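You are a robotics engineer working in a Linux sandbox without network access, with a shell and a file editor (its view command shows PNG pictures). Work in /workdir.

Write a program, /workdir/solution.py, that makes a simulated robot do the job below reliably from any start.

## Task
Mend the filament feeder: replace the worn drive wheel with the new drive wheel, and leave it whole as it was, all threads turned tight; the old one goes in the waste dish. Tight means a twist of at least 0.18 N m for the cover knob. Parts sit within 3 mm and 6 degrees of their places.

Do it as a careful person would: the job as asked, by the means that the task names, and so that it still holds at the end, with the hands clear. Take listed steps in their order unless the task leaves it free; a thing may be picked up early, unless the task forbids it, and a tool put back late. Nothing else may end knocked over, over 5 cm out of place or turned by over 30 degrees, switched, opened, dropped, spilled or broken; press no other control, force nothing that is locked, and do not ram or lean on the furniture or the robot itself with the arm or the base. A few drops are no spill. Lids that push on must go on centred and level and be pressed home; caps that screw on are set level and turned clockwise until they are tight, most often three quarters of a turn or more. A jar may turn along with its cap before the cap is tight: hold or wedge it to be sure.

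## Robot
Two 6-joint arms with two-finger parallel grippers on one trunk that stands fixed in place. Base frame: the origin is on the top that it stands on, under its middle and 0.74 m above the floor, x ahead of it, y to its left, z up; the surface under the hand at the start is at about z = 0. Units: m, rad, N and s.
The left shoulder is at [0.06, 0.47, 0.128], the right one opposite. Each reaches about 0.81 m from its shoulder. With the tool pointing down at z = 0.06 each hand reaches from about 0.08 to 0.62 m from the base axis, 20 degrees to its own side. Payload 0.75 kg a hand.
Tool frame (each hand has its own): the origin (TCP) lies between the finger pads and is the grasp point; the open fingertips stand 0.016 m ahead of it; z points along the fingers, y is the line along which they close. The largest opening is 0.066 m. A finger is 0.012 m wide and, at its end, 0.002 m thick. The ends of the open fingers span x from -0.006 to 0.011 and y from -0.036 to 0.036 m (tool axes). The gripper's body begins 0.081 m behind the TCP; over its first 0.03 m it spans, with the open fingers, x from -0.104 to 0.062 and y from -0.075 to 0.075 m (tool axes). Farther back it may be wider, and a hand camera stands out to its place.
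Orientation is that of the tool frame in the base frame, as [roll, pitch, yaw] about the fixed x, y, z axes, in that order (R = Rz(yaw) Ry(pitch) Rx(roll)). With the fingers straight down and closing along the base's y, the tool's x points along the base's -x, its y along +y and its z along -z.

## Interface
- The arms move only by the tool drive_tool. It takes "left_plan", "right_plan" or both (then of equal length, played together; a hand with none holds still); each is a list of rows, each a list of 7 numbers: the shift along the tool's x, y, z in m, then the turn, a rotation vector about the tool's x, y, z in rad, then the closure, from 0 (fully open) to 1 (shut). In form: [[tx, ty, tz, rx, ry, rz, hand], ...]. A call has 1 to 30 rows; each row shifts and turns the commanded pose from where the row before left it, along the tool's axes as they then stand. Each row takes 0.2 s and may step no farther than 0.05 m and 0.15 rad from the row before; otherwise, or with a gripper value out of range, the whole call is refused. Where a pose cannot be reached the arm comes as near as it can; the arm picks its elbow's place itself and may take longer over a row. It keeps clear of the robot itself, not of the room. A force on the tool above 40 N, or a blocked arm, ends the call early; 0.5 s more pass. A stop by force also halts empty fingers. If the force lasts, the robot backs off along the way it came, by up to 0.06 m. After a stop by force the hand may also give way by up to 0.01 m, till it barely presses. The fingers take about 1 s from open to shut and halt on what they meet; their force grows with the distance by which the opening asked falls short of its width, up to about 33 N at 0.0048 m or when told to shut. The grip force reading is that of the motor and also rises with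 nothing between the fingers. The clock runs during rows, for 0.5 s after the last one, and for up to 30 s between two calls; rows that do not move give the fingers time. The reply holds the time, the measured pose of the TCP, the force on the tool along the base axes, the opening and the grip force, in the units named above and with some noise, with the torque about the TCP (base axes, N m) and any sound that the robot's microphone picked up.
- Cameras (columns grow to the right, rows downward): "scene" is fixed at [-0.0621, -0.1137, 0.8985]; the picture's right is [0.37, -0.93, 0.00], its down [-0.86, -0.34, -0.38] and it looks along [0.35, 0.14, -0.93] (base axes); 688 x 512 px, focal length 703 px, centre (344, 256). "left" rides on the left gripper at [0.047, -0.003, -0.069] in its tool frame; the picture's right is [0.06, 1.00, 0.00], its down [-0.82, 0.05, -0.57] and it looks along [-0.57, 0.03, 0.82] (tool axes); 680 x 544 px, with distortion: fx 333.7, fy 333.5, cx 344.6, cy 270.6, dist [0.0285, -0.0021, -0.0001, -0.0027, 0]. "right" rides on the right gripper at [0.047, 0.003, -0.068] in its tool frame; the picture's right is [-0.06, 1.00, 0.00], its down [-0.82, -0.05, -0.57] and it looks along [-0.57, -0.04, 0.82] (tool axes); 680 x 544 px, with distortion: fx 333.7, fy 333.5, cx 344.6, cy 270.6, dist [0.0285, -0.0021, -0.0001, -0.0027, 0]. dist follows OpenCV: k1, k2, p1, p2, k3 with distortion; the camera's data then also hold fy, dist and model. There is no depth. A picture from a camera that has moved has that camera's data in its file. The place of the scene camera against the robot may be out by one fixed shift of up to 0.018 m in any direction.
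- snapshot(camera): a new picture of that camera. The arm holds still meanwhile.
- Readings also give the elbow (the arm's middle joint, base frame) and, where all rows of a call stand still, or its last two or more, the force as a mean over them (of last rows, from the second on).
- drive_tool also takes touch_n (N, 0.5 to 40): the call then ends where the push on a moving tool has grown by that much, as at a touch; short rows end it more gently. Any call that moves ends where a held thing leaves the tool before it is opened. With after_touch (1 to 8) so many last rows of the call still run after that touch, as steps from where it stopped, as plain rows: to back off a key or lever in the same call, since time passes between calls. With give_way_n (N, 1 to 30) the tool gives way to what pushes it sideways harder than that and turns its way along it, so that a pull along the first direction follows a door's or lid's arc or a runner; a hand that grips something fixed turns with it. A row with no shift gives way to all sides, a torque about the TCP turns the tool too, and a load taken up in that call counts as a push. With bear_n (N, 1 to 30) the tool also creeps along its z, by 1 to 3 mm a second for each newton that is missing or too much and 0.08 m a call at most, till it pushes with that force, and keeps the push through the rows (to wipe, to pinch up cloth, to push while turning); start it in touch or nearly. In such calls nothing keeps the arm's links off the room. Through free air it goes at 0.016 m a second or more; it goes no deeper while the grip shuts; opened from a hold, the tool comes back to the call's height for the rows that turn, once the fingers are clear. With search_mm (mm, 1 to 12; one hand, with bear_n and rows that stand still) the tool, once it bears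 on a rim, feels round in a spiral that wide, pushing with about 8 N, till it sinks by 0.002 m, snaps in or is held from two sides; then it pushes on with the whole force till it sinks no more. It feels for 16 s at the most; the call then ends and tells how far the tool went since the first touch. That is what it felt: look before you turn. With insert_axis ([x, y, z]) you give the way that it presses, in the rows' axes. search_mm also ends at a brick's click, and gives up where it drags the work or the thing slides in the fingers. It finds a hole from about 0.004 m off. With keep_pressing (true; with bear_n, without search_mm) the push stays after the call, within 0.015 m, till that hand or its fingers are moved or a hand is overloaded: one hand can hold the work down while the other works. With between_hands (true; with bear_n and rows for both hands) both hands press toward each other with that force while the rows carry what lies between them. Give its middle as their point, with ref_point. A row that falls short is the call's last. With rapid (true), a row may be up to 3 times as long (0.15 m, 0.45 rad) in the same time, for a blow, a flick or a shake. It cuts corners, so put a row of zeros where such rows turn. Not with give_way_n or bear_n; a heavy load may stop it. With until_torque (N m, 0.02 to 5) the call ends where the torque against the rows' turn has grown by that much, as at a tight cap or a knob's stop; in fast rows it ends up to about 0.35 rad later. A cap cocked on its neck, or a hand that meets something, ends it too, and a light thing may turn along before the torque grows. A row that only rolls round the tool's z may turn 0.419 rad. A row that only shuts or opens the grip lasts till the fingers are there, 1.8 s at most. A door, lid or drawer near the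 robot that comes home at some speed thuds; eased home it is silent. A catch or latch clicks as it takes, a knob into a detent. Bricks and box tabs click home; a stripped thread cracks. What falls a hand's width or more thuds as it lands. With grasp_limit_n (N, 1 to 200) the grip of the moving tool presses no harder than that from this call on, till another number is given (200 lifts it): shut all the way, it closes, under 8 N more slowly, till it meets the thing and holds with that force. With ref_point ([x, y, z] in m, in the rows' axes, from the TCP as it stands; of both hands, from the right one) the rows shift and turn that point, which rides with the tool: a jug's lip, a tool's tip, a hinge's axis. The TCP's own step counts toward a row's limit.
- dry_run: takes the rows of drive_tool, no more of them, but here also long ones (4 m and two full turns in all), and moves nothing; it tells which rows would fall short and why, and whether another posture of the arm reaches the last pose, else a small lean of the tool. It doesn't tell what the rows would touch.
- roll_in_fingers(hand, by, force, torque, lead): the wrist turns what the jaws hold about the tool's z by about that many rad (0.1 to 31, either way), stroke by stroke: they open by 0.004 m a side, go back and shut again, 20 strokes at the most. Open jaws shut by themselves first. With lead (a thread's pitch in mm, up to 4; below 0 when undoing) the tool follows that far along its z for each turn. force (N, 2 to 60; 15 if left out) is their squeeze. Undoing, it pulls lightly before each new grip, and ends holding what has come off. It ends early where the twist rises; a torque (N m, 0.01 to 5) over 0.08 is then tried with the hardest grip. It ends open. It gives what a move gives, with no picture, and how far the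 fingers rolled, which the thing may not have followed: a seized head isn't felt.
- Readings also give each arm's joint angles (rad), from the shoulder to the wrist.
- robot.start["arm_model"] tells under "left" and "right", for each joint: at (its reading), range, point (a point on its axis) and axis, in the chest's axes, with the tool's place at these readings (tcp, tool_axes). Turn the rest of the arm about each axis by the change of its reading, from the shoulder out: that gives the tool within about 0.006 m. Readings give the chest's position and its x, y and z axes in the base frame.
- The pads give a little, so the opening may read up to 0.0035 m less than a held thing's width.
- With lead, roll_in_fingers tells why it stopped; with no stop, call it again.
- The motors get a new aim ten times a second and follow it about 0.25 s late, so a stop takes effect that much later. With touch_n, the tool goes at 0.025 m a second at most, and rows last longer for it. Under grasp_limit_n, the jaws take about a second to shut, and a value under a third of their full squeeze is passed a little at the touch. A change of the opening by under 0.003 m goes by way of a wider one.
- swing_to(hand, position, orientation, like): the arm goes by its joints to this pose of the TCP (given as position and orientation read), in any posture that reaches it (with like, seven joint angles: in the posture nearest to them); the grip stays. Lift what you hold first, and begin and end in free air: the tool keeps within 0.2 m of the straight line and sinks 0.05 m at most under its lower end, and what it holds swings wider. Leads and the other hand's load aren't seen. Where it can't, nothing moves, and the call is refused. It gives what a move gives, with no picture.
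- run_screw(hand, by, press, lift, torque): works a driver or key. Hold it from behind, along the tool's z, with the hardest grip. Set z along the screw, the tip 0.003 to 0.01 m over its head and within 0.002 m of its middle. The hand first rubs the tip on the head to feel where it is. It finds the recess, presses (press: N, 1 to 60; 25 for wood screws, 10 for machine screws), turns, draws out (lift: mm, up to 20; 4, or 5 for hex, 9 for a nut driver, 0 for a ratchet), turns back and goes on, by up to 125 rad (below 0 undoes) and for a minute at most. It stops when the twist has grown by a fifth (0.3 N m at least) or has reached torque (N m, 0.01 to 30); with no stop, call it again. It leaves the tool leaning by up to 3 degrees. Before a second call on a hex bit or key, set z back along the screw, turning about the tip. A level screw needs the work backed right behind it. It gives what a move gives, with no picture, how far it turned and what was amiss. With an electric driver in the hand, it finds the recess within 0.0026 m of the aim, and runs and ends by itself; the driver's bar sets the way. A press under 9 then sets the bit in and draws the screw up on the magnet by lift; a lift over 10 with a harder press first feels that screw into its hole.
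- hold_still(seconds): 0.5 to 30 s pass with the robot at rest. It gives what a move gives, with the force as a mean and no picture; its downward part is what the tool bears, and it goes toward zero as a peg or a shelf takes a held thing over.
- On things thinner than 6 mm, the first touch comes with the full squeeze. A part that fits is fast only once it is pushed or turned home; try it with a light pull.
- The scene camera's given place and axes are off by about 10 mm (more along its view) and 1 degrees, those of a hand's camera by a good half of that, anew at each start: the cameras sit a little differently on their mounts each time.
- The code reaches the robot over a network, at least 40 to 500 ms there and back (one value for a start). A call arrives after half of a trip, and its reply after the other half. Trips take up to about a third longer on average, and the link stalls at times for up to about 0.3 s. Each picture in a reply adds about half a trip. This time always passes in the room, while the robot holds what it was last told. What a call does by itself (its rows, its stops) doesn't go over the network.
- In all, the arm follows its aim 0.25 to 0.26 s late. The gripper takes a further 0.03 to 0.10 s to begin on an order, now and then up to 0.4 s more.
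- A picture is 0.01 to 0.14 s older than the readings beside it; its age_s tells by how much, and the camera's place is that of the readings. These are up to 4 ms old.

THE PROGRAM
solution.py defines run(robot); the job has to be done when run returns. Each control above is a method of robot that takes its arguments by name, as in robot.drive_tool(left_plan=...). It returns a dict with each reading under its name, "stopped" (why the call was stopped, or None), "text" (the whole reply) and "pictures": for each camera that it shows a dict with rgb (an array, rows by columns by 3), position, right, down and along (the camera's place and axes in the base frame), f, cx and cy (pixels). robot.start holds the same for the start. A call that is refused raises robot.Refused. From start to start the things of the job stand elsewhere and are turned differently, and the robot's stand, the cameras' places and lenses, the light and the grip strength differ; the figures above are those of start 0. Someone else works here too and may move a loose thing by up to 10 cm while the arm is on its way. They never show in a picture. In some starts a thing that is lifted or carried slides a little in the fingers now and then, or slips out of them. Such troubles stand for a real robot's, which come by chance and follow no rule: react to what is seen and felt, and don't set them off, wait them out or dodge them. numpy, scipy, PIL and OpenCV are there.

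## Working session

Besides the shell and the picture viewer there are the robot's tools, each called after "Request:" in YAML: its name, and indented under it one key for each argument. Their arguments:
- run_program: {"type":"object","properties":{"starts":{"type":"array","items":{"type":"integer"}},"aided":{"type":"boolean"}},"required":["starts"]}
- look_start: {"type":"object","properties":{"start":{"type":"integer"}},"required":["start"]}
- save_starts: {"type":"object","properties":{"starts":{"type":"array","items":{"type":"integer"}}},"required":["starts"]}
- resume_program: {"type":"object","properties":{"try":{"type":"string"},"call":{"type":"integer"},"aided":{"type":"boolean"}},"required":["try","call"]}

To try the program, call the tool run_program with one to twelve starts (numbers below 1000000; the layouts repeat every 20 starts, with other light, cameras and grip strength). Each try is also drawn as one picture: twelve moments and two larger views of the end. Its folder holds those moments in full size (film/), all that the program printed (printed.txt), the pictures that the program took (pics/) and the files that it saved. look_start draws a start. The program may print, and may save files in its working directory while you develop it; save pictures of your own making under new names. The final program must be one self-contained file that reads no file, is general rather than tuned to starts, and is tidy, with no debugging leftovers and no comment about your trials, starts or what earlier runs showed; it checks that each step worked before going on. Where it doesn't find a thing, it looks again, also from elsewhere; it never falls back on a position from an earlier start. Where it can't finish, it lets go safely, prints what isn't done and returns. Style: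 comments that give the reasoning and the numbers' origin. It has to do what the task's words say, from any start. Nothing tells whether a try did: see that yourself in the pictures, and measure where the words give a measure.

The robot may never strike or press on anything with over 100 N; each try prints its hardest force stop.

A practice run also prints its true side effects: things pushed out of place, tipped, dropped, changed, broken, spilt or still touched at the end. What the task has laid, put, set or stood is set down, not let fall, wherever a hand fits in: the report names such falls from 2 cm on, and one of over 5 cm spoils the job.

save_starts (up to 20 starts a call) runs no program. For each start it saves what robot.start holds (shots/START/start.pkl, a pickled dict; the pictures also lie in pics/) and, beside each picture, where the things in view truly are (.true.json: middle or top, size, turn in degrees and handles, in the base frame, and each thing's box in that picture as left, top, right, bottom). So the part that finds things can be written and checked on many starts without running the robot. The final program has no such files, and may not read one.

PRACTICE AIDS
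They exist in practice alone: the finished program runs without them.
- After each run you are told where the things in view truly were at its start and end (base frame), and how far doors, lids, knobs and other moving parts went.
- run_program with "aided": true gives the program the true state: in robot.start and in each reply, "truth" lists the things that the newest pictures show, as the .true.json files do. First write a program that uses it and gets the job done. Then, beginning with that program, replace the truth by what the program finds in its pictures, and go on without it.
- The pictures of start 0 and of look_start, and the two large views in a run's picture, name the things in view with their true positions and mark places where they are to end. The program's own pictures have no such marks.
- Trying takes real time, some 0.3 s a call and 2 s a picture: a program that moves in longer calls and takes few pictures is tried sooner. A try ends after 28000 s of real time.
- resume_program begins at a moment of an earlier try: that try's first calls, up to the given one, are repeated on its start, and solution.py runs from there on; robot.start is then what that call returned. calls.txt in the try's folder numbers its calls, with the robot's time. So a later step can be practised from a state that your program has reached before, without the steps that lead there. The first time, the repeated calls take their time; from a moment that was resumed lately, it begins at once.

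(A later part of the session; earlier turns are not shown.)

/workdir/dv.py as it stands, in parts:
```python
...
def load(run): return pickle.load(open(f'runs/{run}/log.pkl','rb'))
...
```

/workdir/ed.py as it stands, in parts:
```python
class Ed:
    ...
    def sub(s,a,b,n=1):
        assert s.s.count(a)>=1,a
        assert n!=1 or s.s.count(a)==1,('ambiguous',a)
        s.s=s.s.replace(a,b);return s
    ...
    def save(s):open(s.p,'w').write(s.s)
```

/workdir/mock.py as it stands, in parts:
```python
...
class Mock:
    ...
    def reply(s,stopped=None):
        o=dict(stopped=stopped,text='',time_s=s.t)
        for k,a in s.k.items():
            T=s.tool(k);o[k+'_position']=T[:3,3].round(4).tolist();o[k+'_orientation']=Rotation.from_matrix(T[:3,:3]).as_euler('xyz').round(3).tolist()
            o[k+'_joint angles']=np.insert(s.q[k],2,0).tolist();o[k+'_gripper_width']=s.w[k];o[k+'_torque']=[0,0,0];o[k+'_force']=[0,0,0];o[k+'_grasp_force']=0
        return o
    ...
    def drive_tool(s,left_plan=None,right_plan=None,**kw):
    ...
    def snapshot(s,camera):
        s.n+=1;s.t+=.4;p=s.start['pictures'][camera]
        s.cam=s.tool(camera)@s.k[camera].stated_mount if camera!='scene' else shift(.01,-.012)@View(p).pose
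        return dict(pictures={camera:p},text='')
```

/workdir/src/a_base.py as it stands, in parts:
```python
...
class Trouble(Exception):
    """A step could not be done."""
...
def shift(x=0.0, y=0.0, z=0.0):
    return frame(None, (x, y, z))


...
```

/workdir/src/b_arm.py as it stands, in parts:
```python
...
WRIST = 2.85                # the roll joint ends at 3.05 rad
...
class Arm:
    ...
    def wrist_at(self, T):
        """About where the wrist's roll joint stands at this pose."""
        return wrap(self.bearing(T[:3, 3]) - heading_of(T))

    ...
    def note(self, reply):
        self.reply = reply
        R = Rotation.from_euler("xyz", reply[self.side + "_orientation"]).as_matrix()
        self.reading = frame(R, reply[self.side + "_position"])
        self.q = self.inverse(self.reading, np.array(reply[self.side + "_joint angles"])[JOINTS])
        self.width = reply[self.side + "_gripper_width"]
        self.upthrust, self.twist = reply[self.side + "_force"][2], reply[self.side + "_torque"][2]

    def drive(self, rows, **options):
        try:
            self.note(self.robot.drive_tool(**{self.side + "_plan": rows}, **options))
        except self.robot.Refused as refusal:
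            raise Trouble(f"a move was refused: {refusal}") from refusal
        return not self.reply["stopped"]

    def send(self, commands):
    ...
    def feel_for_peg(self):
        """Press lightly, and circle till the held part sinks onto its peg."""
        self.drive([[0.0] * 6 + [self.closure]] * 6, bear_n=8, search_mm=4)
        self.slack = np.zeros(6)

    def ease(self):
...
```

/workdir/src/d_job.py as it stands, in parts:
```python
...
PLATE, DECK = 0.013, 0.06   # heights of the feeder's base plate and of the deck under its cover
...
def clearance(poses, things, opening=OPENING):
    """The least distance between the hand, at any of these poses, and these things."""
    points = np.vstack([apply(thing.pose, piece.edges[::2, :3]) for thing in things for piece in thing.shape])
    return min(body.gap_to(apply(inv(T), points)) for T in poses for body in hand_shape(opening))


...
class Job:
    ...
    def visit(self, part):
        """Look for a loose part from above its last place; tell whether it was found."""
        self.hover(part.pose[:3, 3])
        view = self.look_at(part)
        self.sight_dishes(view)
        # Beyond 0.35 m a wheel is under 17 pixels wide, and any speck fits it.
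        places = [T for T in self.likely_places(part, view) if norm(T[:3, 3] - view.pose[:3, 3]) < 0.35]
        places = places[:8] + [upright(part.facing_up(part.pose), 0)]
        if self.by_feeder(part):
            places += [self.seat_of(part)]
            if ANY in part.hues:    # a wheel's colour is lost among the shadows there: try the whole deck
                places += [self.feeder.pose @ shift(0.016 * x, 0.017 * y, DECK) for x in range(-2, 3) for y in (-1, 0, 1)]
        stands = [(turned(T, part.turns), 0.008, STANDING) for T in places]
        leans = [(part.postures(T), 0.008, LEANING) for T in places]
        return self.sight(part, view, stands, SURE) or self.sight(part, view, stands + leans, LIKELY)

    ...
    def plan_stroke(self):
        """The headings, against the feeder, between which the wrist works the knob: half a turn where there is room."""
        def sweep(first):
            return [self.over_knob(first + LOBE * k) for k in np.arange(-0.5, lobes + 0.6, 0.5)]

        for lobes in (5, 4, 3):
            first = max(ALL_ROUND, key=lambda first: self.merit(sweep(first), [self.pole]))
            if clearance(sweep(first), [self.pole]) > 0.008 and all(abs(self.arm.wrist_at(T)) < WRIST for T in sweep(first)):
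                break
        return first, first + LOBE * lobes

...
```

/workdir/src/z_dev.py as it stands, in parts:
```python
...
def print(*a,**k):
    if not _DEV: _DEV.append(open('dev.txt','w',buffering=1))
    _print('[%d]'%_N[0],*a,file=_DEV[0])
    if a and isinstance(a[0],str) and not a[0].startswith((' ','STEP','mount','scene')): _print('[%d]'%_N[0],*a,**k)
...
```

```bash
cd /workdir; cat src/z_dev.py; cat build.sh final.py; cat dv.py | head -60; python3 - <<'E'
import glob
for d in sorted(glob.glob('runs/039_*')+glob.glob('runs/034_*')):
    calls=[l.split() for l in open(d+'/calls.txt')]
    t=[float(c[1]) for c in calls]
    long=[(calls[i][0],round(t[i]-t[i-1],1)) for i in range(1,len(t)) if t[i]-t[i-1]>9 and calls[i][3]=='drive_tool']
    print(d,len(calls),t[-1],long)
E
```

```text
import pickle as _pk, os as _os, time as _time, copy as _copy
_run=run
def _pack(out):
    o=dict(out)
    if o.get('pictures'): o['pictures']={k:dict(p,rgb=cv2.imencode('.png',p['rgb'])[1]) for k,p in o['pictures'].items()}
    return o
def _unpack(out):
    o=dict(out)
    if o.get('pictures'): o['pictures']={k:dict(p,rgb=cv2.imdecode(p['rgb'],1)) for k,p in o['pictures'].items()}
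    return o
_THINGS=('worn','new','cover','knob','feeder','waste','spares')
def _state(j):
    plain=lambda o,skip=():{k:_copy.deepcopy(v) for k,v in vars(o).items() if k not in skip and isinstance(v,(np.ndarray,float,int,str,bool,np.generic,type(None)))}
    return dict(arms=[plain(a) for a in j.arms],things={n:{k:v for k,v in plain(getattr(j,n)).items() if k in('pose','place')} for n in _THINGS},
                job=plain(j,('arm','held')),arm=j.arms.index(j.arm) if j.arm else None,table=dict(plain(j.table),img=j.table.img.astype(np.uint8)))
def _restore(j,st):
    for a,d in zip(j.arms,st['arms']): vars(a).update(d)
    for n,d in st['things'].items(): vars(getattr(j,n)).update({k:FEEDER if isinstance(v,str) and v=='on the feeder' else v for k,v in d.items()})
    vars(j).update(st['job']);j.arm=None if st['arm'] is None else j.arms[st['arm']]
    j.table=View.__new__(View);vars(j.table).update(st['table']);j.table.img=j.table.img.astype(np.float32)
    p=([p for p in j.parts if p.place==HAND]+[j.new])[0];j.put(p,p.place)
class _Spy:
    def __init__(s,r):
        s.r=r;s.Refused=r.Refused;s.n=0;s.start=r.start
        if REPLAY:
            s.start=_unpack(_pk.load(open('/workdir/runs/%s/states.pkl'%REPLAY[0],'rb'))['start']);s.n=_N[0]=REPLAY[1]
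        _LOG.append(('start',_pack(s.start)));_STATES['start']=_LOG[0][1]
    def __getattr__(s,k):
        def f(**kw):
            s.n+=1;_N[0]=s.n
            out=getattr(s.r,k)(**kw);_LOG.append(('call',s.n,k,kw,_pack(out)))
            for ln in out.get('text','').split('\n'):
                if ln and not ln.startswith(('left_','right_','time_s','chest','left joints','right joints','stops so far')) and k!='snapshot': print('   >',ln[:300])
            return out
        return f
_LOG=[];_N=[0];_STATES={}
_look=Arm.look
def _l(self):
    v=_look(self)
    _LOG.append(('look',_N[0],self.side,dict(pose=self.pose,mount=self.mount,reading=self.reading,width=self.width)))
    return v
Arm.look=_l
_advance=Job.advance
def _a(self,part):
    _STATES[_N[0]]=_state(self);print("STEP",part.name,part.place)
    return _advance(self,part)
Job.advance=_a
_survey=Job.survey
def _s(self):
    if not REPLAY: return _survey(self)
    _restore(self,_pk.load(open('/workdir/runs/%s/states.pkl'%REPLAY[0],'rb'))[REPLAY[1]])
    for a in self.arms:
        if a.side+'_position' in self.robot.r.start: a.note(self.robot.r.start)
    if 'TEST' in globals(): TEST(self);raise SystemExit
Job.survey=_s
_print=print
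_DEV=[]
def print(*a,**k):
    if not _DEV: _DEV.append(open('dev.txt','w',buffering=1))
    _print('[%d]'%_N[0],*a,file=_DEV[0])
    if a and isinstance(a[0],str) and not a[0].startswith((' ','STEP','mount','scene')): _print('[%d]'%_N[0],*a,**k)
def run(robot):
    np.set_printoptions(precision=2, suppress=True, linewidth=160)
    try: _run(_Spy(robot))
    finally: _pk.dump(_LOG,open('log.pkl','wb'));_pk.dump(_STATES,open('states.pkl','wb'))
#!/bin/sh
# usage: build.sh [REPLAY tuple]
cat src/a_base.py src/b_arm.py src/c_things.py src/d_job.py > solution.py
echo "REPLAY=${1:-None}" >> solution.py
cat src/z_dev.py >> solution.py
python3 -m py_compile solution.py
"""builds the finished solution.py: no dev prints, no logger"""
import re,ast
src=open('src/head.py').read()+''.join(open('src/'+f).read() for f in('a_base.py','b_arm.py','c_things.py','d_job.py'))
out=[l for l in src.split('\n') if not re.match(r'\s*print\(f?" ',l)]
txt='\n'.join(out)
ast.parse(txt)
open('solution.py','w').write(txt)
for i,l in enumerate(out,1):
    if len(l)>120: print('long',i,len(l))
    if 'print' in l: print(i,l.strip())
print(len(out),'lines')
import pickle,cv2,numpy as np,sys,glob
np.set_printoptions(precision=4, suppress=True, linewidth=170)
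def load(run): return pickle.load(open(f'runs/{run}/log.pkl','rb'))
def looks(run):
    out=[]
    L=load(run);calls={e[1]:e for e in L if e[0]=='call'}
    for e in L:
        if e[0]=='look':
            d=dict(e[3]);p=d.get('pic') or calls[e[1]][4]['pictures'][e[2]]
            d['pic']=dict(p,rgb=cv2.imdecode(p['rgb'],1));d['n']=e[1];d['side']=e[2];d['truth']={o['name']:o for o in calls[e[1]][4].get('truth',[])};out.append(d)
    return out
def sheet(ims,cols,name='my/a.png'):
    ims=list(ims)
    while len(ims)%cols: ims.append(np.zeros_like(ims[0]))
    cv2.imwrite(name,np.vstack([np.hstack(ims[i:i+cols]) for i in range(0,len(ims),cols)]))
def show(run,ns=None,box=(140,0,540,400),k=1.0,cols=4):
    ims=[]
    for d in looks(run):
        if (ns is None or d['n'] in ns) and d['side']!='scene':
            im=d['pic']['rgb'][box[1]:box[3],box[0]:box[2],::-1];im=cv2.resize(im,None,fx=k,fy=k,interpolation=cv2.INTER_CUBIC if k>1 else cv2.INTER_AREA)
            cv2.putText(im,str(d['n']),(4,18),0,.6,(0,0,255),2);ims.append(im)
    sheet(ims,cols)
runs/034_start300 497 685.0 [('426', 11.0), ('433', 10.2), ('440', 9.8)]
runs/034_start301 440 796.9 [('412', 10.6), ('417', 9.3)]
runs/034_start302 438 580.8 []
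runs/034_start303 544 914.5 [('258', 10.8), ('416', 9.6), ('426', 9.3)]
runs/034_start307 431 591.5 [('320', 10.8), ('408', 9.4)]
runs/034_start308 570 745.0 []
runs/034_start310 495 796.5 []
runs/034_start311 455 729.1 [('423', 11.3)]
runs/034_start312 490 859.0 [('449', 9.4), ('455', 12.1)]
runs/034_start313 536 771.3 []
runs/034_start316 512 897.0 [('488', 11.3)]
runs/034_start318 466 807.4 [('320', 14.4), ('400', 9.3)]
runs/039_start500 444 584.9 [('408', 9.8)]
runs/039_start501 459 644.3 [('250', 10.8), ('435', 10.6), ('446', 10.4)]
runs/039_start502 429 694.9 [('414', 9.3)]
runs/039_start503 419 564.6 [('393', 9.8), ('399', 9.9)]
runs/039_start504 430 595.7 [('395', 10.2)]
runs/039_start505 435 596.5 [('404', 9.8)]
runs/039_start506 463 654.6 [('438', 12.6)]
runs/039_start507 413 609.2 []
runs/039_start508 560 900.1 [('547', 9.7)]
runs/039_start509 473 790.8 [('427', 9.3), ('432', 10.1), ('438', 9.3), ('449', 9.6)]
runs/039_start510 489 720.7 [('467', 9.1)]
runs/039_start511 492 729.9 [('291', 18.7), ('477', 10.3)]
```

```bash
cd /workdir; cat > an9.py <<'E'
import pickle,glob,numpy as np
np.set_printoptions(precision=4,suppress=True,linewidth=170)
for d in sorted(glob.glob('runs/0[2-3]*')):
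    try: L=pickle.load(open(d+'/log.pkl','rb'))
    except Exception as e: continue
    calls=[e for e in L if e[0]=='call']
    for i,e in enumerate(calls):
        if 'search_mm' in e[3]:
            side='left' if 'left_plan' in e[3] else 'right'
            print(d,e[1],[l for l in e[4]['text'].split('\n') if not l.startswith(('left','right','time','chest'))])
            for c in calls[i-2:i+8]:
                if c[2]=='drive_tool':
                    rows=np.array(c[3].get(side+'_plan',[[0]*7]))
                    print('   ',c[1],'sum',rows[:,:3].sum(0)*1000,round(rows[-1,6],2),'pos',np.array(c[4][side+'_position'])*1000,c[4][side+'_force'],c[4][side+'_torque'])
E
python3 an9.py | head -150
```

```text
runs/020_start107 302 ['the right tool went since the first touch: [0.0004, -0.0034, -0.0204]', 'stopped in row 6 (right hand): it sank and bears again, or is held from two sides; the commanded pose is now the measured one']
    300 sum [-0.728  -0.0801 -5.8574] 1.0 pos [214.9 -13.7 119.8] [1.5, 6.5, 11.5] [-0.27, -0.15, -0.06]
    302 sum [0. 0. 0.] 1.0 pos [215.5 -16.8  99.5] [3.3, 5.7, 5.3] [-0.44, 0.08, 0.05]
    304 sum [0. 0. 0.] 1.0 pos [215.5 -16.7  99.6] [2.1, 5.4, 3.8] [-0.45, 0.06, -0.01]
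    305 sum [0. 0. 0.] 0.02 pos [215.3 -17.   99.6] [-1.9, -5.0, -1.4] [0.22, -0.15, -0.03]
    306 sum [ -3.6809   0.2679 -35.7931] 0.02 pos [215.6 -17.3 121.3] [0.4, 0.3, -6.1] [0.25, -0.01, -0.03]
    308 sum [ -2.3356   1.0997 -32.178 ] 0.02 pos [215.9 -16.8 152.9] [0.3, 1.3, -5.8] [0.26, 0.0, -0.04]
    309 sum [139.5421 -15.2464  -5.9894] 0.02 pos [ 239.7 -160.6  157. ] [4.8, 7.3, 1.7] [-0.23, 0.05, 0.05]
runs/020_start113 298 ['the right tool went since the first touch: [0.0015, 0.0013, -0.0009]', 'stopped in row 6 (right hand): it sank and bears again, or is held from two sides; the commanded pose is now the measured one']
    296 sum [  0.2627   0.0754 -12.6792] 1.0 pos [421.5 -78.1  96.5] [0.3, 1.4, -1.7] [0.16, -0.08, 0.0]
    298 sum [0. 0. 0.] 1.0 pos [422.7 -77.   84.9] [-8.9, -9.9, -3.2] [0.21, -0.23, 0.0]
    300 sum [0. 0. 0.] 1.0 pos [422.8 -76.9  85.3] [-5.9, -6.8, -1.1] [0.1, -0.15, 0.01]
    301 sum [0. 0. 0.] 0.55 pos [422.7 -76.6  85.3] [-1.8, -1.7, -0.6] [-0.09, 0.06, -0.04]
    302 sum [ -1.8891   0.8895 -37.3681] 0.55 pos [423.8 -75.7 109.6] [2.3, 2.5, -3.1] [0.11, -0.02, -0.03]
    304 sum [ -0.7035   0.0598 -23.5219] 0.55 pos [423.2 -76.  149.4] [-12.8, -13.2, -6.5] [0.11, -0.23, -0.01]
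    305 sum [ 147.6198 -196.5764  -22.545 ] 0.55 pos [ 392.  -317.7  157.7] [9.7, 4.9, 1.6] [-0.16, 0.23, -0.03]
runs/020_start113 380 ['the right tool went since the first touch: [-0.0026, -0.0004, -0.0074]', 'stopped in row 6 (right hand): it sank and bears again, or is held from two sides; the commanded pose is now the measured one']
    378 sum [ 0.9768  2.3256 23.749 ] 1.0 pos [437.1 -68.  122.4] [1.2, 2.8, 6.6] [-0.24, 0.17, 0.0]
    380 sum [0. 0. 0.] 1.0 pos [434.4 -68.5 115.2] [-3.9, -3.2, -1.7] [0.11, -0.26, 0.0]
    382 sum [0. 0. 0.] 1.0 pos [436.  -70.7 114.9] [-6.0, -6.9, -2.4] [0.19, -0.35, 0.01]
    383 sum [-2.5947 -0.6016  0.1077] 1.0 pos [435.8 -70.8 114.9] [-5.8, -5.0, -3.5] [0.17, -0.25, 0.03]
    384 sum [0. 0. 0.] 0.42 pos [435.7 -70.6 115. ] [-5.5, -6.0, -2.6] [0.12, -0.17, -0.01]
    385 sum [0. 0. 0.] 0.42 pos [435.7 -70.5 115.2] [-4.9, -4.7, -2.7] [0.1, -0.21, 0.01]
    386 sum [0. 0. 0.] 0.42 pos [436.  -70.8 112.5] [4.4, 3.0, 1.7] [-0.07, 0.1, -0.04]
runs/020_start118 331 ['the right tool went since the first touch: [0.0007, -0.0039, -0.007]', 'stopped in row 6 (right hand): it sank and bears again, or is held from two sides; the commanded pose is now the measured one']
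    329 sum [-1.5929 -0.0379  2.9474] 1.0 pos [327.5   0.9 117.7] [7.4, 9.6, 15.0] [-0.24, 0.22, 0.01]
    331 sum [0. 0. 0.] 1.0 pos [328.   -3.2 110.8] [-0.3, -0.7, 0.2] [0.01, -0.04, 0.02]
    333 sum [0. 0. 0.] 1.0 pos [327.5  -1.7 110.5] [-4.2, -8.3, -7.3] [0.32, -0.13, 0.05]
    334 sum [1.43   1.0881 0.3343] 1.0 pos [327.6  -1.6 110.5] [-0.5, -0.3, -0.6] [-0.02, -0.04, 0.04]
    335 sum [0. 0. 0.] 0.42 pos [327.6  -1.6 110.5] [0.1, -1.0, -0.8] [-0.06, -0.02, -0.02]
    336 sum [0. 0. 0.] 0.42 pos [327.6  -1.6 110.5] [0.2, -0.6, 0.0] [-0.03, -0.09, -0.01]
    337 sum [0. 0. 0.] 0.42 pos [327.1  -1.7 110.1] [3.4, 6.5, 2.5] [-0.23, 0.08, -0.01]
runs/027_start206 268 ['the right tool went since the first touch: [-0.0004, -0.0006, -0.0153]', 'stopped in row 6 (right hand): it sank and bears again, or is held from two sides; the commanded pose is now the measured one']
    266 sum [-1.1713 -0.5464  2.9228] 1.0 pos [ 361.4 -103.9   99.7] [-7.3, -7.9, 3.6] [0.09, -0.12, -0.05]
    268 sum [0. 0. 0.] 1.0 pos [ 361.  -104.5   84.1] [-3.0, -3.0, -1.2] [0.26, -0.2, 0.0]
    270 sum [ 0. -0. -0.] 1.0 pos [ 361.  -104.5   84.2] [-1.4, -3.3, -0.2] [0.19, -0.15, -0.01]
    271 sum [0. 0. 0.] 0.55 pos [ 361.1 -104.2   83.9] [4.9, 5.1, 1.7] [-0.26, 0.1, -0.01]
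    272 sum [  1.3538  -0.3959 -35.5699] 0.55 pos [ 361.1 -105.4  105.5] [0.0, -0.6, -5.3] [0.25, -0.1, 0.0]
    274 sum [  2.4762  -3.0515 -45.1551] 0.55 pos [ 361.1 -105.4  150.7] [0.3, 0.2, -5.2] [0.24, -0.13, 0.01]
    275 sum [ 84.8779 113.4072   6.2939] 0.55 pos [219.5 -49.8 151.6] [3.4, 8.2, -0.6] [0.01, 0.06, -0.06]
runs/027_start214 312 ['the right tool went since the first touch: [0.0, -0.0018, -0.0014]']
    310 sum [ 0.7734 -0.9509 19.7052] 1.0 pos [299.2 -41.6 114. ] [-1.4, -2.1, 6.2] [-0.29, 0.11, -0.05]
    312 sum [0. 0. 0.] 1.0 pos [299.5 -44.3 107.1] [6.8, -2.8, 18.7] [-0.39, 0.04, -0.02]
    314 sum [0. 0. 0.] 1.0 pos [299.6 -44.3 106.4] [3.6, -8.2, 14.0] [0.0, 0.2, 0.02]
    315 sum [-0.0165 -0.0069  0.7005] 1.0 pos [299.6 -44.3 106.4] [7.7, -3.4, 18.8] [-0.3, 0.03, 0.01]
    316 sum [0. 0. 0.] 0.42 pos [292.3 -40.9  99.6] [3.6, -1.2, 13.2] [0.07, -0.1, -0.02]
    317 sum [0. 0. 0.] 0.42 pos [292.3 -40.9  99.5] [2.2, -0.9, 11.9] [0.01, -0.04, -0.05]
    318 sum [0. 0. 0.] 0.42 pos [297.9 -41.7  99.5] [7.6, 2.4, 9.5] [-0.13, -0.09, -0.08]
runs/027_start216 232 ['the left tool went since the first touch: [0.0004, 0.0, -0.0031]', 'stopped in row 6 (left hand): it sank and bears again, or is held from two sides; the commanded pose is now the measured one']
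    230 sum [ 1.301   0.0846 20.2537] 1.0 pos [223.5 -61.4  93.8] [-6.5, 20.8, -1.5] [-0.16, -0.01, 0.02]
    232 sum [0. 0. 0.] 1.0 pos [225.  -62.8  78.6] [-2.8, 10.1, -2.7] [-0.28, -0.04, -0.04]
    234 sum [ 0. -0.  0.] 1.0 pos [225.  -62.8  78.8] [-2.8, 8.4, -2.2] [-0.24, -0.01, 0.01]
    235 sum [0. 0. 0.] 0.55 pos [225.2 -62.9  79.1] [-2.0, 9.8, -3.2] [-0.22, 0.02, 0.0]
    236 sum [ -4.6351  -0.8527 -37.7039] 0.55 pos [225.2 -62.5  99.8] [-0.6, 0.8, -5.3] [-0.22, -0.02, -0.01]
    238 sum [ -1.967    0.0335 -29.907 ] 0.55 pos [225.  -62.2 151.4] [-5.7, 18.2, -5.6] [-0.26, -0.09, 0.01]
    239 sum [346.1098 410.5832 -26.8787] 0.55 pos [299.2 470.5 156.3] [-5.6, -1.0, -1.2] [0.03, 0.26, 0.05]
runs/027_start219 284 ['the right tool went since the first touch: [-0.0026, -0.0036, -0.0087]', 'stopped in row 6 (right hand): it sank and bears again, or is held from two sides; the commanded pose is now the measured one']
    282 sum [-0.4983 -0.2235 19.6706] 1.0 pos [361.  -22.2  95.6] [-9.0, -13.3, -0.3] [0.12, -0.14, -0.01]
    284 sum [0. 0. 0.] 1.0 pos [359.2 -24.8  86.5] [-4.5, -6.0, -3.1] [0.22, -0.22, 0.05]
    286 sum [ -1.3339   0.7701 -29.3174] 1.0 pos [358.9 -24.9 100.6] [-1.7, -0.3, -4.6] [0.16, -0.14, -0.06]
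    287 sum [  2.4189  -0.8658 -19.7533] 1.0 pos [358.9 -27.8 119.9] [9.2, 14.8, 0.5] [-0.21, 0.12, -0.01]
    289 sum [0.4092 3.5721 8.3432] 1.0 pos [358.1 -25.3 113.6] [8.4, 12.5, 1.2] [-0.13, 0.21, -0.01]
    291 sum [ 6.475  -1.6416 29.1061] 1.0 pos [357.5 -26.7 104.9] [-0.8, 0.4, 2.3] [-0.16, 0.16, 0.01]
runs/027_start219 300 ['the right tool went since the first touch: [-0.0001, -0.0004, -0.0104]', 'stopped in row 6 (right hand): it sank and bears again, or is held from two sides; the commanded pose is now the measured one']
    298 sum [ 4.0499 -0.3694 21.061 ] 1.0 pos [358.  -25.4  94.3] [-9.2, -15.3, 6.1] [0.09, 0.01, 0.0]
    300 sum [0. 0. 0.] 1.0 pos [358.  -25.8  83.6] [-1.7, -4.0, -1.4] [0.23, -0.25, 0.0]
    302 sum [ -6.8968   0.6597 -32.9284] 1.0 pos [357.7 -26.4  99.8] [0.2, 0.4, -6.1] [0.21, -0.09, 0.01]
    303 sum [ -1.2254  -0.5829 -21.6187] 1.0 pos [357.7 -26.2 126.1] [8.2, 12.4, 0.6] [-0.23, 0.1, 0.02]
    305 sum [ 4.7898  1.3607 12.6875] 1.0 pos [355.1 -28.3 112.3] [7.9, 11.4, 0.5] [-0.19, 0.16, 0.01]
    307 sum [ 5.6608 -1.3071 27.5927] 1.0 pos [358.7 -26.  107. ] [0.9, 0.5, 3.1] [-0.16, 0.13, 0.01]
runs/027_start219 355 ['the right tool went since the first touch: [-0.001, -0.0007, -0.0001]']
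    353 sum [2.8487 1.2195 8.0844] 1.0 pos [357.1 -25.2 114. ] [3.8, 6.0, 0.3] [0.16, -0.11, 0.03]
    355 sum [0. 0. 0.] 1.0 pos [356.6 -25.5  93.6] [4.3, 1.3, 18.1] [-0.79, 0.26, -0.2]
    357 sum [ 0. -0.  0.] 1.0 pos [356.6 -25.5  93.6] [4.8, 0.1, 17.5] [-0.77, 0.32, -0.16]
    358 sum [0. 0. 0.] 0.02 pos [350.5 -21.7  84.6] [-2.9, -4.4, 1.9] [-0.13, 0.0, 0.02]
    359 sum [ -7.2403  -1.2493 -28.0089] 0.02 pos [342.9 -18.6  98.2] [-3.4, -5.5, -4.3] [0.17, -0.12, -0.01]
    361 sum [ -2.0544  -0.6531 -29.686 ] 0.02 pos [341.4 -15.8 139.6] [-9.3, -13.9, -3.8] [0.12, -0.16, 0.03]
    362 sum [ 55.618  160.413  -26.9057] 0.02 pos [ 204.5 -128.3  151. ] [4.4, 8.8, 1.8] [-0.22, 0.12, 0.03]
runs/034_start303 258 ['the left tool went since the first touch: [-0.0028, 0.0019, -0.0174]', 'stopped in row 6 (left hand): it sank and bears again, or is held from two sides; the commanded pose is now the measured one']
    256 sum [  0.0693   0.3515 -14.1272] 1.0 pos [173.  -10.6 100.9] [2.8, -13.9, 6.0] [0.28, 0.03, -0.01]
    258 sum [0. 0. 0.] 1.0 pos [170.3  -9.2  83.5] [1.9, -6.1, 5.4] [0.18, 0.1, -0.01]
    259 sum [ 0.1025 -0.2243 10.014 ] 1.0 pos [170.3  -9.3  83.5] [-2.9, 12.0, 5.0] [-0.1, 0.05, 0.02]
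    260 sum [0.0361 0.0771 2.44  ] 1.0 pos [170.4  -9.4  83.4] [-4.1, 14.4, 5.7] [-0.13, -0.06, 0.03]
    261 sum [-0.2865  3.3411  6.0107] 1.0 pos [170.3  -9.4  83. ] [0.0, -2.1, 19.7] [0.61, 0.13, 0.02]
    263 sum [  0.169   -3.1324 -17.9532] 1.0 pos [170.3  -9.1  83. ] [-1.1, 3.1, -2.3] [-0.27, -0.11, -0.01]
    264 sum [0. 0. 0.] 0.61 pos [170.4  -9.4  83. ] [2.0, -5.7, 0.2] [0.18, 0.09, 0.0]
    265 sum [ -0.1074  -3.9155 -35.9943] 0.61 pos [170.5  -8.  103.1] [0.3, 1.2, -6.3] [-0.23, -0.11, -0.03]
runs/034_start303 306 ['the right tool went since the first touch: [-0.0017, -0.0016, -0.0214]', 'stopped in row 6 (right hand): it sank and bears again, or is held from two sides; the commanded pose is now the measured one']
    304 sum [ 0.141   2.609  20.1023] 1.0 pos [178.6 -10.  115. ] [-1.1, -4.4, 9.6] [0.23, -0.07, 0.01]
    306 sum [0. 0. 0.] 1.0 pos [177.2 -11.4  93.5] [-0.5, -1.9, -0.7] [0.16, -0.01, 0.02]
    307 sum [-1.6728  0.435   9.6328] 1.0 pos [177.2 -11.4  93.5] [-2.0, -4.3, 9.2] [-0.11, 0.11, -0.03]
    308 sum [-0.2768  0.1672  2.4066] 1.0 pos [177.3 -11.4  93.6] [-3.4, -14.8, 8.0] [0.33, -0.06, 0.0]
    310 sum [  2.1868  -0.617  -12.0954] 1.0 pos [177.3 -11.4  93.5] [0.5, 8.3, 4.0] [-0.19, -0.03, -0.01]
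    311 sum [0. 0. 0.] 0.02 pos [177.3 -11.5  93.4] [0.9, 4.8, 1.1] [-0.07, 0.03, -0.04]
    312 sum [  1.659   -3.0312 -35.3684] 0.02 pos [176.5 -11.9 115.3] [0.9, -1.7, -4.7] [0.28, -0.11, 0.03]
runs/034_start307 320 ['the right tool went since the first touch: [-0.0007, -0.0012, -0.0073]', 'stopped in row 6 (right hand): it sank and bears again, or is held from two sides; the commanded pose is now the measured one']
    318 sum [  1.7935   1.2281 -14.123 ] 1.0 pos [232.7  -5.1 123.3] [0.9, 3.7, 2.3] [0.0, 0.01, 0.0]
    320 sum [0. 0. 0.] 1.0 pos [231.9  -6.3 116.1] [-0.3, 0.7, 2.4] [0.15, -0.25, 0.03]
    321 sum [ 0.2333 -0.9401 11.6755] 1.0 pos [231.7  -6.3 116. ] [-3.9, -9.6, 3.2] [0.21, -0.24, 0.0]
    322 sum [-1.7099  0.1148  0.7413] 1.0 pos [231.7  -6.2 115.9] [-6.1, -16.0, 3.8] [0.33, -0.15, -0.02]
    323 sum [ 2.2942  0.2333 -3.1457] 1.0 pos [231.7  -6.4 115.9] [3.1, 5.6, 13.8] [-0.5, 0.07, 0.04]
    325 sum [-0.5785  0.7216 -9.0493] 1.0 pos [231.8  -6.5 116. ] [1.4, 3.8, 3.6] [-0.3, 0.09, 0.01]
    326 sum [0. 0. 0.] 0.42 pos [231.8  -6.3 115.9] [1.8, 4.1, 1.8] [-0.25, 0.06, 0.02]
    327 sum [ -0.6667   2.4274 -36.0943] 0.42 pos [231.9  -6.5 136.4] [0.9, 1.4, -5.2] [0.24, -0.07, 0.0]
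runs/034_start318 320 ['the right tool went since the first touch: [0.003, 0.0003, -0.0007]', 'stopped in row 6 (right hand): it sank and bears again, or is held from two sides; the commanded pose is now the measured one']
    318 sum [  2.8306  -0.233  -10.0142] 1.0 pos [325.6  -2.4 117.9] [0.4, -0.7, 3.1] [0.16, -0.02, 0.01]
    320 sum [0. 0. 0.] 1.0 pos [328.6  -3.2 111.6] [-1.2, -1.9, -1.8] [-0.2, 0.03, -0.01]
    321 sum [ 1.2318  0.3224 12.4892] 1.0 pos [328.7  -3.2 111.5] [-4.0, -7.3, 3.0] [0.06, -0.11, 0.0]
    322 sum [-1.5314 -0.038   0.7631] 1.0 pos [328.8  -3.1 111.4] [-2.9, -5.6, 10.3] [-0.18, 0.16, -0.06]
    323 sum [ 1.5774 -0.1552 -3.9731] 1.0 pos [328.7  -3.2 111.5] [4.0, 8.2, 14.6] [-0.42, 0.21, 0.0]
    325 sum [-1.2037 -0.2129 -9.1843] 1.0 pos [328.6  -3.2 111.6] [-1.1, -2.1, -0.8] [0.07, -0.17, 0.01]
    326 sum [0. 0. 0.] 0.42 pos [328.6  -3.1 111.6] [-0.9, -1.3, 0.0] [0.04, -0.12, -0.01]
    327 sum [ -3.1228  -0.7654 -37.0543] 0.42 pos [328.1  -3.1 133.6] [0.2, -0.6, -6.0] [0.24, -0.18, 0.0]
runs/035_start403 459 ['the right tool went since the first touch: [-0.0005, -0.0012, -0.006]', 'stopped in row 6 (right hand): it sank and bears again, or is held from two sides; the commanded pose is now the measured one']
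    457 sum [  0.6698  -0.9375 -11.4402] 1.0 pos [196.6  -6.1 124.7] [-1.7, -7.3, -4.2] [0.24, -0.12, 0.0]
    459 sum [0. 0. 0.] 1.0 pos [197.1  -5.8 111.4] [-0.7, -1.9, -1.3] [0.19, 0.01, 0.03]
    460 sum [ 0.6097  0.6425 11.448 ] 1.0 pos [197.   -5.8 111.4] [-2.3, -9.3, 4.7] [0.26, -0.07, 0.01]
    461 sum [-1.8035  0.2004  0.7729] 1.0 pos [197.1  -5.8 111.4] [-4.5, -14.1, 7.1] [0.25, -0.09, 0.01]
    462 sum [-0.1307  0.041   2.3951] 1.0 pos [197.1  -5.7 111.4] [-5.2, -16.2, 9.0] [0.21, -0.1, 0.03]
    464 sum [  1.5804  -0.8409 -14.6232] 1.0 pos [197.   -5.7 111.4] [0.8, 2.7, 0.9] [0.08, -0.14, 0.03]
    465 sum [0. 0. 0.] 0.42 pos [196.3  -6.  110. ] [0.5, 2.0, 1.2] [0.06, 0.05, 0.0]
    466 sum [ -0.4721  -0.773  -34.5795] 0.42 pos [194.4  -7.4 131.5] [-0.5, -0.3, -5.3] [0.25, -0.1, 0.02]
runs/035_start406 433 ['the right tool went since the first touch: [0.0, -0.0009, -0.0055]', 'stopped in row 6 (right hand): it sank and bears again, or is held from two sides; the commanded pose is now the measured one']
    431 sum [-1.6368 -0.2184  0.6576] 1.0 pos [ 380.8 -102.6  118.8] [-9.3, -10.8, 4.2] [0.12, -0.11, -0.03]
    433 sum [0. 0. 0.] 1.0 pos [ 381.2 -103.6  112.8] [0.9, 1.3, 2.4] [0.02, 0.04, 0.02]
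    434 sum [-0.2054 -0.2747 11.5509] 1.0 pos [ 381.2 -103.6  113. ] [-6.0, -5.4, 4.1] [0.16, -0.25, -0.03]
    435 sum [-1.8154 -0.0925  0.6863] 1.0 pos [ 381.2 -103.5  113. ] [-9.6, -10.8, 4.5] [0.13, -0.35, -0.01]
    437 sum [  2.245    0.4578 -12.4307] 1.0 pos [ 381.3 -103.5  112.9] [-5.8, -5.2, -5.6] [0.18, -0.27, -0.01]
    438 sum [0. 0. 0.] 0.42 pos [ 381.2 -103.9  113. ] [1.7, 0.7, 0.7] [-0.09, 0.14, -0.01]
    439 sum [  1.8707   0.6342 -35.9707] 0.42 pos [ 381.2 -103.9  132.5] [0.5, -0.3, -5.2] [0.22, -0.14, 0.05]
runs/035_start409 327 ['the right tool went since the first touch: [-0.0021, -0.0031, -0.0004]']
    325 sum [ 0.3402 -2.5252 -3.0669] 1.0 pos [347.2 -75.1  96.6] [3.4, 5.1, 11.9] [-0.37, 0.22, 0.09]
    327 sum [0. 0. 0.] 1.0 pos [344.8 -78.6  81.3] [7.2, 14.7, 6.9] [0.01, -0.12, 0.05]
    328 sum [-0.8031 -0.0625  9.8693] 1.0 pos [344.8 -78.1  80.9] [1.5, 9.1, 13.4] [-0.28, -0.01, 0.08]
    330 sum [ 0.9032  0.3965 -9.4312] 1.0 pos [344.8 -78.1  80.9] [5.4, 11.6, 8.2] [0.13, -0.2, 0.06]
    331 sum [0. 0. 0.] 0.64 pos [343.3 -82.1  78.5] [1.3, 6.4, 4.4] [0.16, -0.17, 0.02]
    332 sum [  1.3558  -0.7312 -33.6048] 0.64 pos [335.8 -87.8  89.9] [-6.6, -0.8, -7.2] [0.22, 0.02, -0.02]
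    334 sum [  5.805    0.7762 -60.7611] 0.64 pos [340.1 -91.2 147.9] [-2.0, -1.5, -6.4] [0.19, -0.08, -0.01]
runs/035_start413 419 ['the right tool went since the first touch: [-0.0003, -0.002, -0.0207]', 'stopped in row 6 (right hand): it sank and bears again, or is held from two sides; the commanded pose is now the measured one']
    417 sum [ 1.9155  0.9149 20.6309] 1.0 pos [359.8 -92.  117.2] [-2.0, -2.7, 7.9] [-0.01, -0.16, 0.0]
    419 sum [0. 0. 0.] 1.0 pos [359.7 -94.1  96.7] [5.9, 7.6, 7.9] [-0.31, 0.38, 0.02]
    420 sum [ 1.2706  0.4501 11.245 ] 1.0 pos [359.7 -94.1  96.6] [-2.4, -4.7, 6.2] [0.06, 0.08, 0.0]
    421 sum [-1.7213 -0.8757  0.9701] 1.0 pos [360.1 -93.5  96.6] [-8.1, -11.5, 6.6] [0.26, 0.03, 0.03]
    422 sum [1.5824 0.799  4.0169] 1.0 pos [360.1 -93.4  96.5] [-6.7, -9.5, 9.9] [0.3, 0.15, 0.07]
    424 sum [ -1.5061  -0.4204 -16.0644] 1.0 pos [360.2 -93.5  96.7] [3.8, 5.0, 6.2] [-0.21, 0.4, -0.01]
    425 sum [0. 0. 0.] 0.02 pos [360.9 -93.1  96.6] [2.9, 3.9, 1.8] [-0.17, 0.23, 0.02]
    426 sum [ -3.2347  -1.5448 -35.9715] 0.02 pos [360.4 -93.6 117. ] [-0.1, -0.3, -5.9] [0.18, -0.2, -0.01]
runs/035_start414 291 ['the left tool went since the first touch: [0.0002, 0.001, -0.0084]', 'stopped in row 6 (left hand): it sank and bears again, or is held from two sides; the commanded pose is now the measured one']
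    289 sum [-1.9942  0.4186 19.0984] 1.0 pos [280.3 -19.4 102.4] [-9.3, 20.8, 2.9] [-0.09, -0.18, 0.0]
    291 sum [0. 0. 0.] 1.0 pos [280.9 -18.5  93.6] [0.7, -1.3, 2.1] [-0.13, -0.05, 0.03]
```

```bash
cd /workdir; cp solution.py old/solution_039.py; cat > solution.py <<'E'
def show(tag, r):
    print(tag, r['left_position'], r['left_force'], r['left_torque'], r['stopped'])
    print('   ', [l for l in r['text'].split('\n') if not l.startswith(('left','right','time','chest'))])
def run(robot):
    show('start', dict(robot.start, stopped=None))
    show('touch', robot.drive_tool(left_plan=[[0,0,0.001,0,0,0,1]]*10, touch_n=1))
    show('still', robot.drive_tool(left_plan=[[0,0,0,0,0,0,1]]*2))
    show('open', robot.drive_tool(left_plan=[[0,0,0,0,0,0,0.636]]*2))
    robot.snapshot(camera='left')
    show('up', robot.drive_tool(left_plan=[[0,0,-0.012,0,0,0,0.636]]*3+[[0,0,0,0,0,0,0.636]]))
    robot.snapshot(camera='left')
E
```

```text
(no output)
```

Request:
resume_program:
  try: "039_start511"
  call: 291

```text
start 511: the program ran to its end; ended at 430 s after 6 calls; force stops 0; side effects: none; picture: runs/040_start511/film.png
truly, at the start (base frame, m): filament feeder middle [0.326, 0.031, 0.05], turned -50.0 degrees; new drive wheel middle [0.29, -0.163, 0.008], turned 20.0 degrees; feeder cover middle [0.325, 0.03, 0.082], turned -50.0 degrees; cover knob middle [0.31, 0.018, 0.092], turned -50.0 degrees; worn drive wheel middle [0.326, 0.031, 0.068], turned -50.0 degrees; waste top [0.13, 0.172, 0.004], turned -78.0 degrees; waste dish middle [0.13, 0.172, 0.011], turned -78.0 degrees; spares dish middle [0.174, -0.294, 0.007], turned -112.0 degrees
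truly, at the end (base frame, m): filament feeder middle [0.323, 0.03, 0.05], turned -50.0 degrees; new drive wheel middle [0.323, 0.03, 0.068], turned -7.0 degrees; feeder cover middle [0.33, 0.216, 0.004], turned -23.0 degrees; cover knob middle [0.25, 0.159, 0.007], turned 129.0 degrees; worn drive wheel middle [0.135, 0.168, 0.012], turned 101.0 degrees; waste top [0.13, 0.171, 0.004], turned -78.0 degrees; waste dish middle [0.13, 0.171, 0.011], turned -78.0 degrees; spares dish middle [0.174, -0.294, 0.007], turned -112.0 degrees
start [0.3256, 0.0305, 0.0781] [5.2, -6.8, 16.5] [0.29, 0.19, 0.06] None
    ['the left tool went since the first touch: [-0.0016, 0.0015, -0.0012]']
touch [0.3255, 0.0304, 0.0781] [-0.3, 0.5, 0.1] [0.02, 0.07, 0.0] stopped in row 3 (left hand): the force on the tool changed by as much as was asked; the commanded pose now lies on the row's line, as far along as the tool got
    ["stopped in row 3 (left hand): the force on the tool changed by as much as was asked; the commanded pose now lies on the row's line, as far along as the tool got"]
still [0.3255, 0.0303, 0.0781] [-0.2, -0.7, 0.0] [0.1, 0.03, 0.03] None
    []
open [0.3255, 0.0304, 0.078] [3.7, -6.3, 1.9] [0.19, 0.11, -0.01] None
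    []
up [0.3243, 0.032, 0.0983] [0.7, 1.1, -5.5] [-0.22, -0.21, 0.0] None
    []
```

```bash
cd /workdir; cat runs/0*/dev.txt runs/0*/printed.txt 2>/dev/null | grep -o "stopped in row.*" | sed 's/row [0-9]*/row N/; s/(left hand)\|(right hand)//; s/[0-9.]\+/#/g' | sort | uniq -c | sort -rn | head; cat > solution.py <<'E'
def show(tag, r):
    print(tag, r['time_s'], r['left_position'], r['left_orientation'], r['left_force'], r['left_torque'], r['stopped'])
    print('   ', [l for l in r['text'].split('\n') if not l.startswith(('left','right','time','chest'))])
def run(robot):
    s = robot.start
    show('start', dict(s, stopped=None))
    try:
        show('swing', robot.swing_to(hand='left', position=s['left_position'], orientation=s['left_orientation'], like=s['left_joint angles']))
    except robot.Refused as e:
        print('refused', e)
    show('still', robot.drive_tool(left_plan=[[0,0,0,0,0,0,1]]*2))
    show('open', robot.drive_tool(left_plan=[[0,0,0,0,0,0,0.636]]*2))
    show('up', robot.drive_tool(left_plan=[[0,0,-0.012,0,0,0,0.636]]*3+[[0,0,0,0,0,0,0.636]]))
E
```

```text
     84 stopped in row N : the torque grew by the amount asked; the commanded pose is now the measured one
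     19 stopped in row N : it sank and bears again, or is held from two sides; the commanded pose is now the measured one
     13 stopped in row N : the held thing left the tool; the commanded pose is now the measured one
     10 stopped in row N : the held thing left the tool; the commanded pose is now the measured one#
      5 stopped in row N : the force on the tool passed its limit at # N (the readings are from after the stop); the commanded pose is now the measured one
      2 stopped in row N : the force on the tool passed its limit at # N (the readings are from after the stop); the commanded pose is now the measured one#
      1 stopped in row N : the force on the tool changed by as much as was asked; the commanded pose now lies on the row's line, as far along as the tool got"]
      1 stopped in row N : the force on the tool changed by as much as was asked; the commanded pose now lies on the row's line, as far along as the tool got
```

Request:
resume_program:
  try: "039_start511"
  call: 291

```text
start 511: the program ran to its end; ended at 429 s after 4 calls; force stops 0; side effects: none; picture: runs/041_start511/film.png
truly, at the start (base frame, m): filament feeder middle [0.326, 0.031, 0.05], turned -50.0 degrees; new drive wheel middle [0.29, -0.163, 0.008], turned 20.0 degrees; feeder cover middle [0.325, 0.03, 0.082], turned -50.0 degrees; cover knob middle [0.31, 0.018, 0.092], turned -50.0 degrees; worn drive wheel middle [0.326, 0.031, 0.068], turned -50.0 degrees; waste top [0.13, 0.172, 0.004], turned -78.0 degrees; waste dish middle [0.13, 0.172, 0.011], turned -78.0 degrees; spares dish middle [0.174, -0.294, 0.007], turned -112.0 degrees
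truly, at the end (base frame, m): filament feeder middle [0.323, 0.03, 0.05], turned -50.0 degrees; new drive wheel middle [0.323, 0.03, 0.068], turned -7.0 degrees; feeder cover middle [0.33, 0.216, 0.004], turned -23.0 degrees; cover knob middle [0.25, 0.159, 0.007], turned 129.0 degrees; worn drive wheel middle [0.135, 0.168, 0.012], turned 101.0 degrees; waste top [0.13, 0.171, 0.004], turned -78.0 degrees; waste dish middle [0.13, 0.171, 0.011], turned -78.0 degrees; spares dish middle [0.174, -0.294, 0.007], turned -112.0 degrees
start 423.9 [0.3256, 0.0305, 0.0781] [3.121, -0.07, 0.7] [5.2, -6.8, 16.5] [0.29, 0.19, 0.06] None
    ['the left tool went since the first touch: [-0.0016, 0.0015, -0.0012]']
swing 424.8 [0.3256, 0.0305, 0.0781] [3.121, -0.07, 0.698] [-0.5, 1.0, 7.0] [-0.03, 0.17, 0.02] None
    []
still 425.9 [0.3256, 0.0305, 0.0781] [3.121, -0.07, 0.698] [-0.6, 0.2, 7.8] [-0.02, 0.09, 0.04] None
    []
open 427.2 [0.3251, 0.031, 0.0746] [3.128, -0.07, 0.698] [-0.9, 0.0, 2.0] [-0.03, -0.02, 0.0] None
    []
up 428.7 [0.324, 0.0329, 0.0947] [-3.124, -0.079, 0.702] [-2.2, 5.6, -4.5] [-0.3, -0.15, 0.01] None
    []
```

```bash
cd /workdir; cat > solution.py <<'E'
def show(tag, r):
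    print(tag, r['time_s'], r['right_position'], r['right_orientation'], r['right_force'], r['right_torque'], r['stopped'])
def run(robot):
    s = robot.start
    show('start', dict(s, stopped=None))
    try:
        show('swing', robot.swing_to(hand='right', position=s['right_position'], orientation=s['right_orientation'], like=s['right_joint angles']))
    except robot.Refused as e:
        print('refused', e)
    show('still', robot.drive_tool(right_plan=[[0,0,0,0,0,0,1]]*2))
    show('open', robot.drive_tool(right_plan=[[0,0,0,0,0,0,0.42]]*2))
    show('up', robot.drive_tool(right_plan=[[0,0,-0.012,0,0,0,0.42]]*3+[[0,0,0,0,0,0,0.42]]))
E
```

```text
(no output)
```

Request:
resume_program:
  try: "027_start214"
  call: 312

```text
start 214: the program ran to its end; ended at 457 s after 4 calls; force stops 0; side effects: none; picture: runs/042_start214/film.png
truly, at the start (base frame, m): filament feeder middle [0.277, -0.024, 0.05], turned 58.0 degrees; new drive wheel middle [0.125, 0.089, 0.008], turned -76.0 degrees; feeder cover middle [0.278, -0.025, 0.082], turned 58.0 degrees; cover knob middle [0.295, -0.035, 0.092], turned 58.0 degrees; worn drive wheel middle [0.277, -0.024, 0.068], turned 58.0 degrees; waste top [0.321, -0.25, 0.004], turned 93.0 degrees; waste dish middle [0.321, -0.25, 0.011], turned 93.0 degrees; spares dish middle [0.273, 0.245, 0.007], turned 113.0 degrees
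truly, at the end (base frame, m): filament feeder middle [0.279, -0.027, 0.05], turned 56.0 degrees; feeder cover middle [0.28, -0.027, 0.082], turned 56.0 degrees; cover knob middle [0.296, -0.039, 0.098], turned -105.0 degrees; waste dish middle [0.323, -0.248, 0.011], turned 93.0 degrees; spares dish middle [0.273, 0.245, 0.007], turned 113.0 degrees
start 452.4 [0.2994, -0.0443, 0.1071] [3.101, -0.038, -0.476] [5.2, -4.0, 18.2] [-0.38, 0.11, -0.03] None
swing 453.4 [0.2994, -0.0441, 0.1072] [3.101, -0.038, -0.476] [-1.6, -1.5, 9.2] [0.19, -0.1, 0.03] None
still 454.5 [0.2993, -0.0441, 0.1072] [3.101, -0.038, -0.476] [0.3, -0.1, 7.6] [0.04, -0.03, 0.01] None
open 455.9 [0.2994, -0.0444, 0.1046] [3.097, -0.039, -0.476] [-0.1, 0.7, 2.8] [-0.04, 0.03, 0.0] None
up 457.4 [0.2982, -0.0453, 0.1282] [3.07, -0.038, -0.478] [-4.6, -8.8, -4.9] [0.26, -0.18, -0.03] None
```

```bash
cd /workdir; cp -r src old/src_8; cat ed.py; python3 - <<'E'
from ed import Ed
e=Ed('b_arm.py')
e.sub('''    def drive(self, rows, **options):
        try:
            self.note(self.robot.drive_tool(**{self.side + "_plan": rows}, **options))
        except self.robot.Refused as refusal:
            raise Trouble(f"a move was refused: {refusal}") from refusal
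        return not self.reply["stopped"]
''','''    def call(self, control, **arguments):
        """Use one of the robot's controls; tell whether it ran to its end."""
        try:
            self.note(control(**arguments))
        except self.robot.Refused as refusal:
            raise Trouble(f"a move was refused: {refusal}") from refusal
        return not self.reply["stopped"]

    def drive(self, rows, **options):
        return self.call(self.robot.drive_tool, **{self.side + "_plan": rows}, **options)
''')
e.sub('''        self.drive([[0.0] * 6 + [self.closure]] * 6, bear_n=8, search_mm=4)
        self.slack = np.zeros(6)
''','''        ran_out = self.drive([[0.0] * 6 + [self.closure]] * 6, bear_n=8, search_mm=4)
        self.slack = np.zeros(6)
        if ran_out:     # only a stop takes back the push and the circling; else the hand jumps when it lets go
            position, orientation, like = (self.reply[f"{self.side}_{reading}"]
                                           for reading in ("position", "orientation", "joint angles"))
            self.call(self.robot.swing_to, hand=self.side, position=position, orientation=orientation, like=like)
''')
e.save()
e=Ed('d_job.py')
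e.sub('''                places += [self.feeder.pose @ shift(0.016 * x, 0.017 * y, DECK) for x in range(-2, 3) for y in (-1, 0, 1)]
''','''                places += [self.feeder.pose @ shift(0.016 * x, 0.017 * y, DECK)
                           for x in range(-2, 3) for y in (-1, 0, 1)]
''')
e.sub('''            if clearance(sweep(first), [self.pole]) > 0.008 and all(abs(self.arm.wrist_at(T)) < WRIST for T in sweep(first)):
''','''            poses = sweep(first)
            if clearance(poses, [self.pole]) > 0.008 and all(abs(self.arm.wrist_at(T)) < WRIST for T in poses):
''')
e.save()
E
python3 final.py; grep -n "swing" mock.py | head -3; cat stress.py
```

```text
class Ed:
    def __init__(s,p):s.p='/workdir/src/'+p;s.s=open(s.p).read()
    def sub(s,a,b,n=1):
        assert s.s.count(a)>=1,a
        assert n!=1 or s.s.count(a)==1,('ambiguous',a)
        s.s=s.s.replace(a,b);return s
    def cut(s,a,b,new):
        i=s.s.index(a);j=s.s.index(b,i) if b else len(s.s);s.s=s.s[:i]+new+s.s[j:];return s
    def save(s):open(s.p,'w').write(s.s)
1649 print(f"Trouble: {trouble}.")
1671 print(f"Giving up: {trouble}.")
1673 print("Not done: " + "; ".join(job.undone()) + "." if job.undone() else "Done.")
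1674 lines

_adv2=Job.advance
_DROPPED=set()
_RNG=np.random.default_rng(int.from_bytes(_os.urandom(4),'big'))
def _stress(self,part):
    key=(part.name,self.new.place==FEEDER)
    if part.place==HAND and key not in _DROPPED:
        _DROPPED.add(key)
        if _RNG.random()<(0.9 if 'wheel' in part.name else 0.55):
            arm=self.arm;up=_RNG.uniform(0,max(0.02,TRAVEL-arm.pose[2,3]));off=_RNG.normal(size=2)*0.002
            arm.move(arm.within_reach(shift(*off,up)@arm.pose));print('DROP',part.name,(arm.pose@self.in_hand)[:3,3]*1000)
            arm.grip(min(OPENING,part.width+0.005));arm.width=0
            raise Trouble('test drop')
    return _adv2(self,part)
Job.advance=_stress
```

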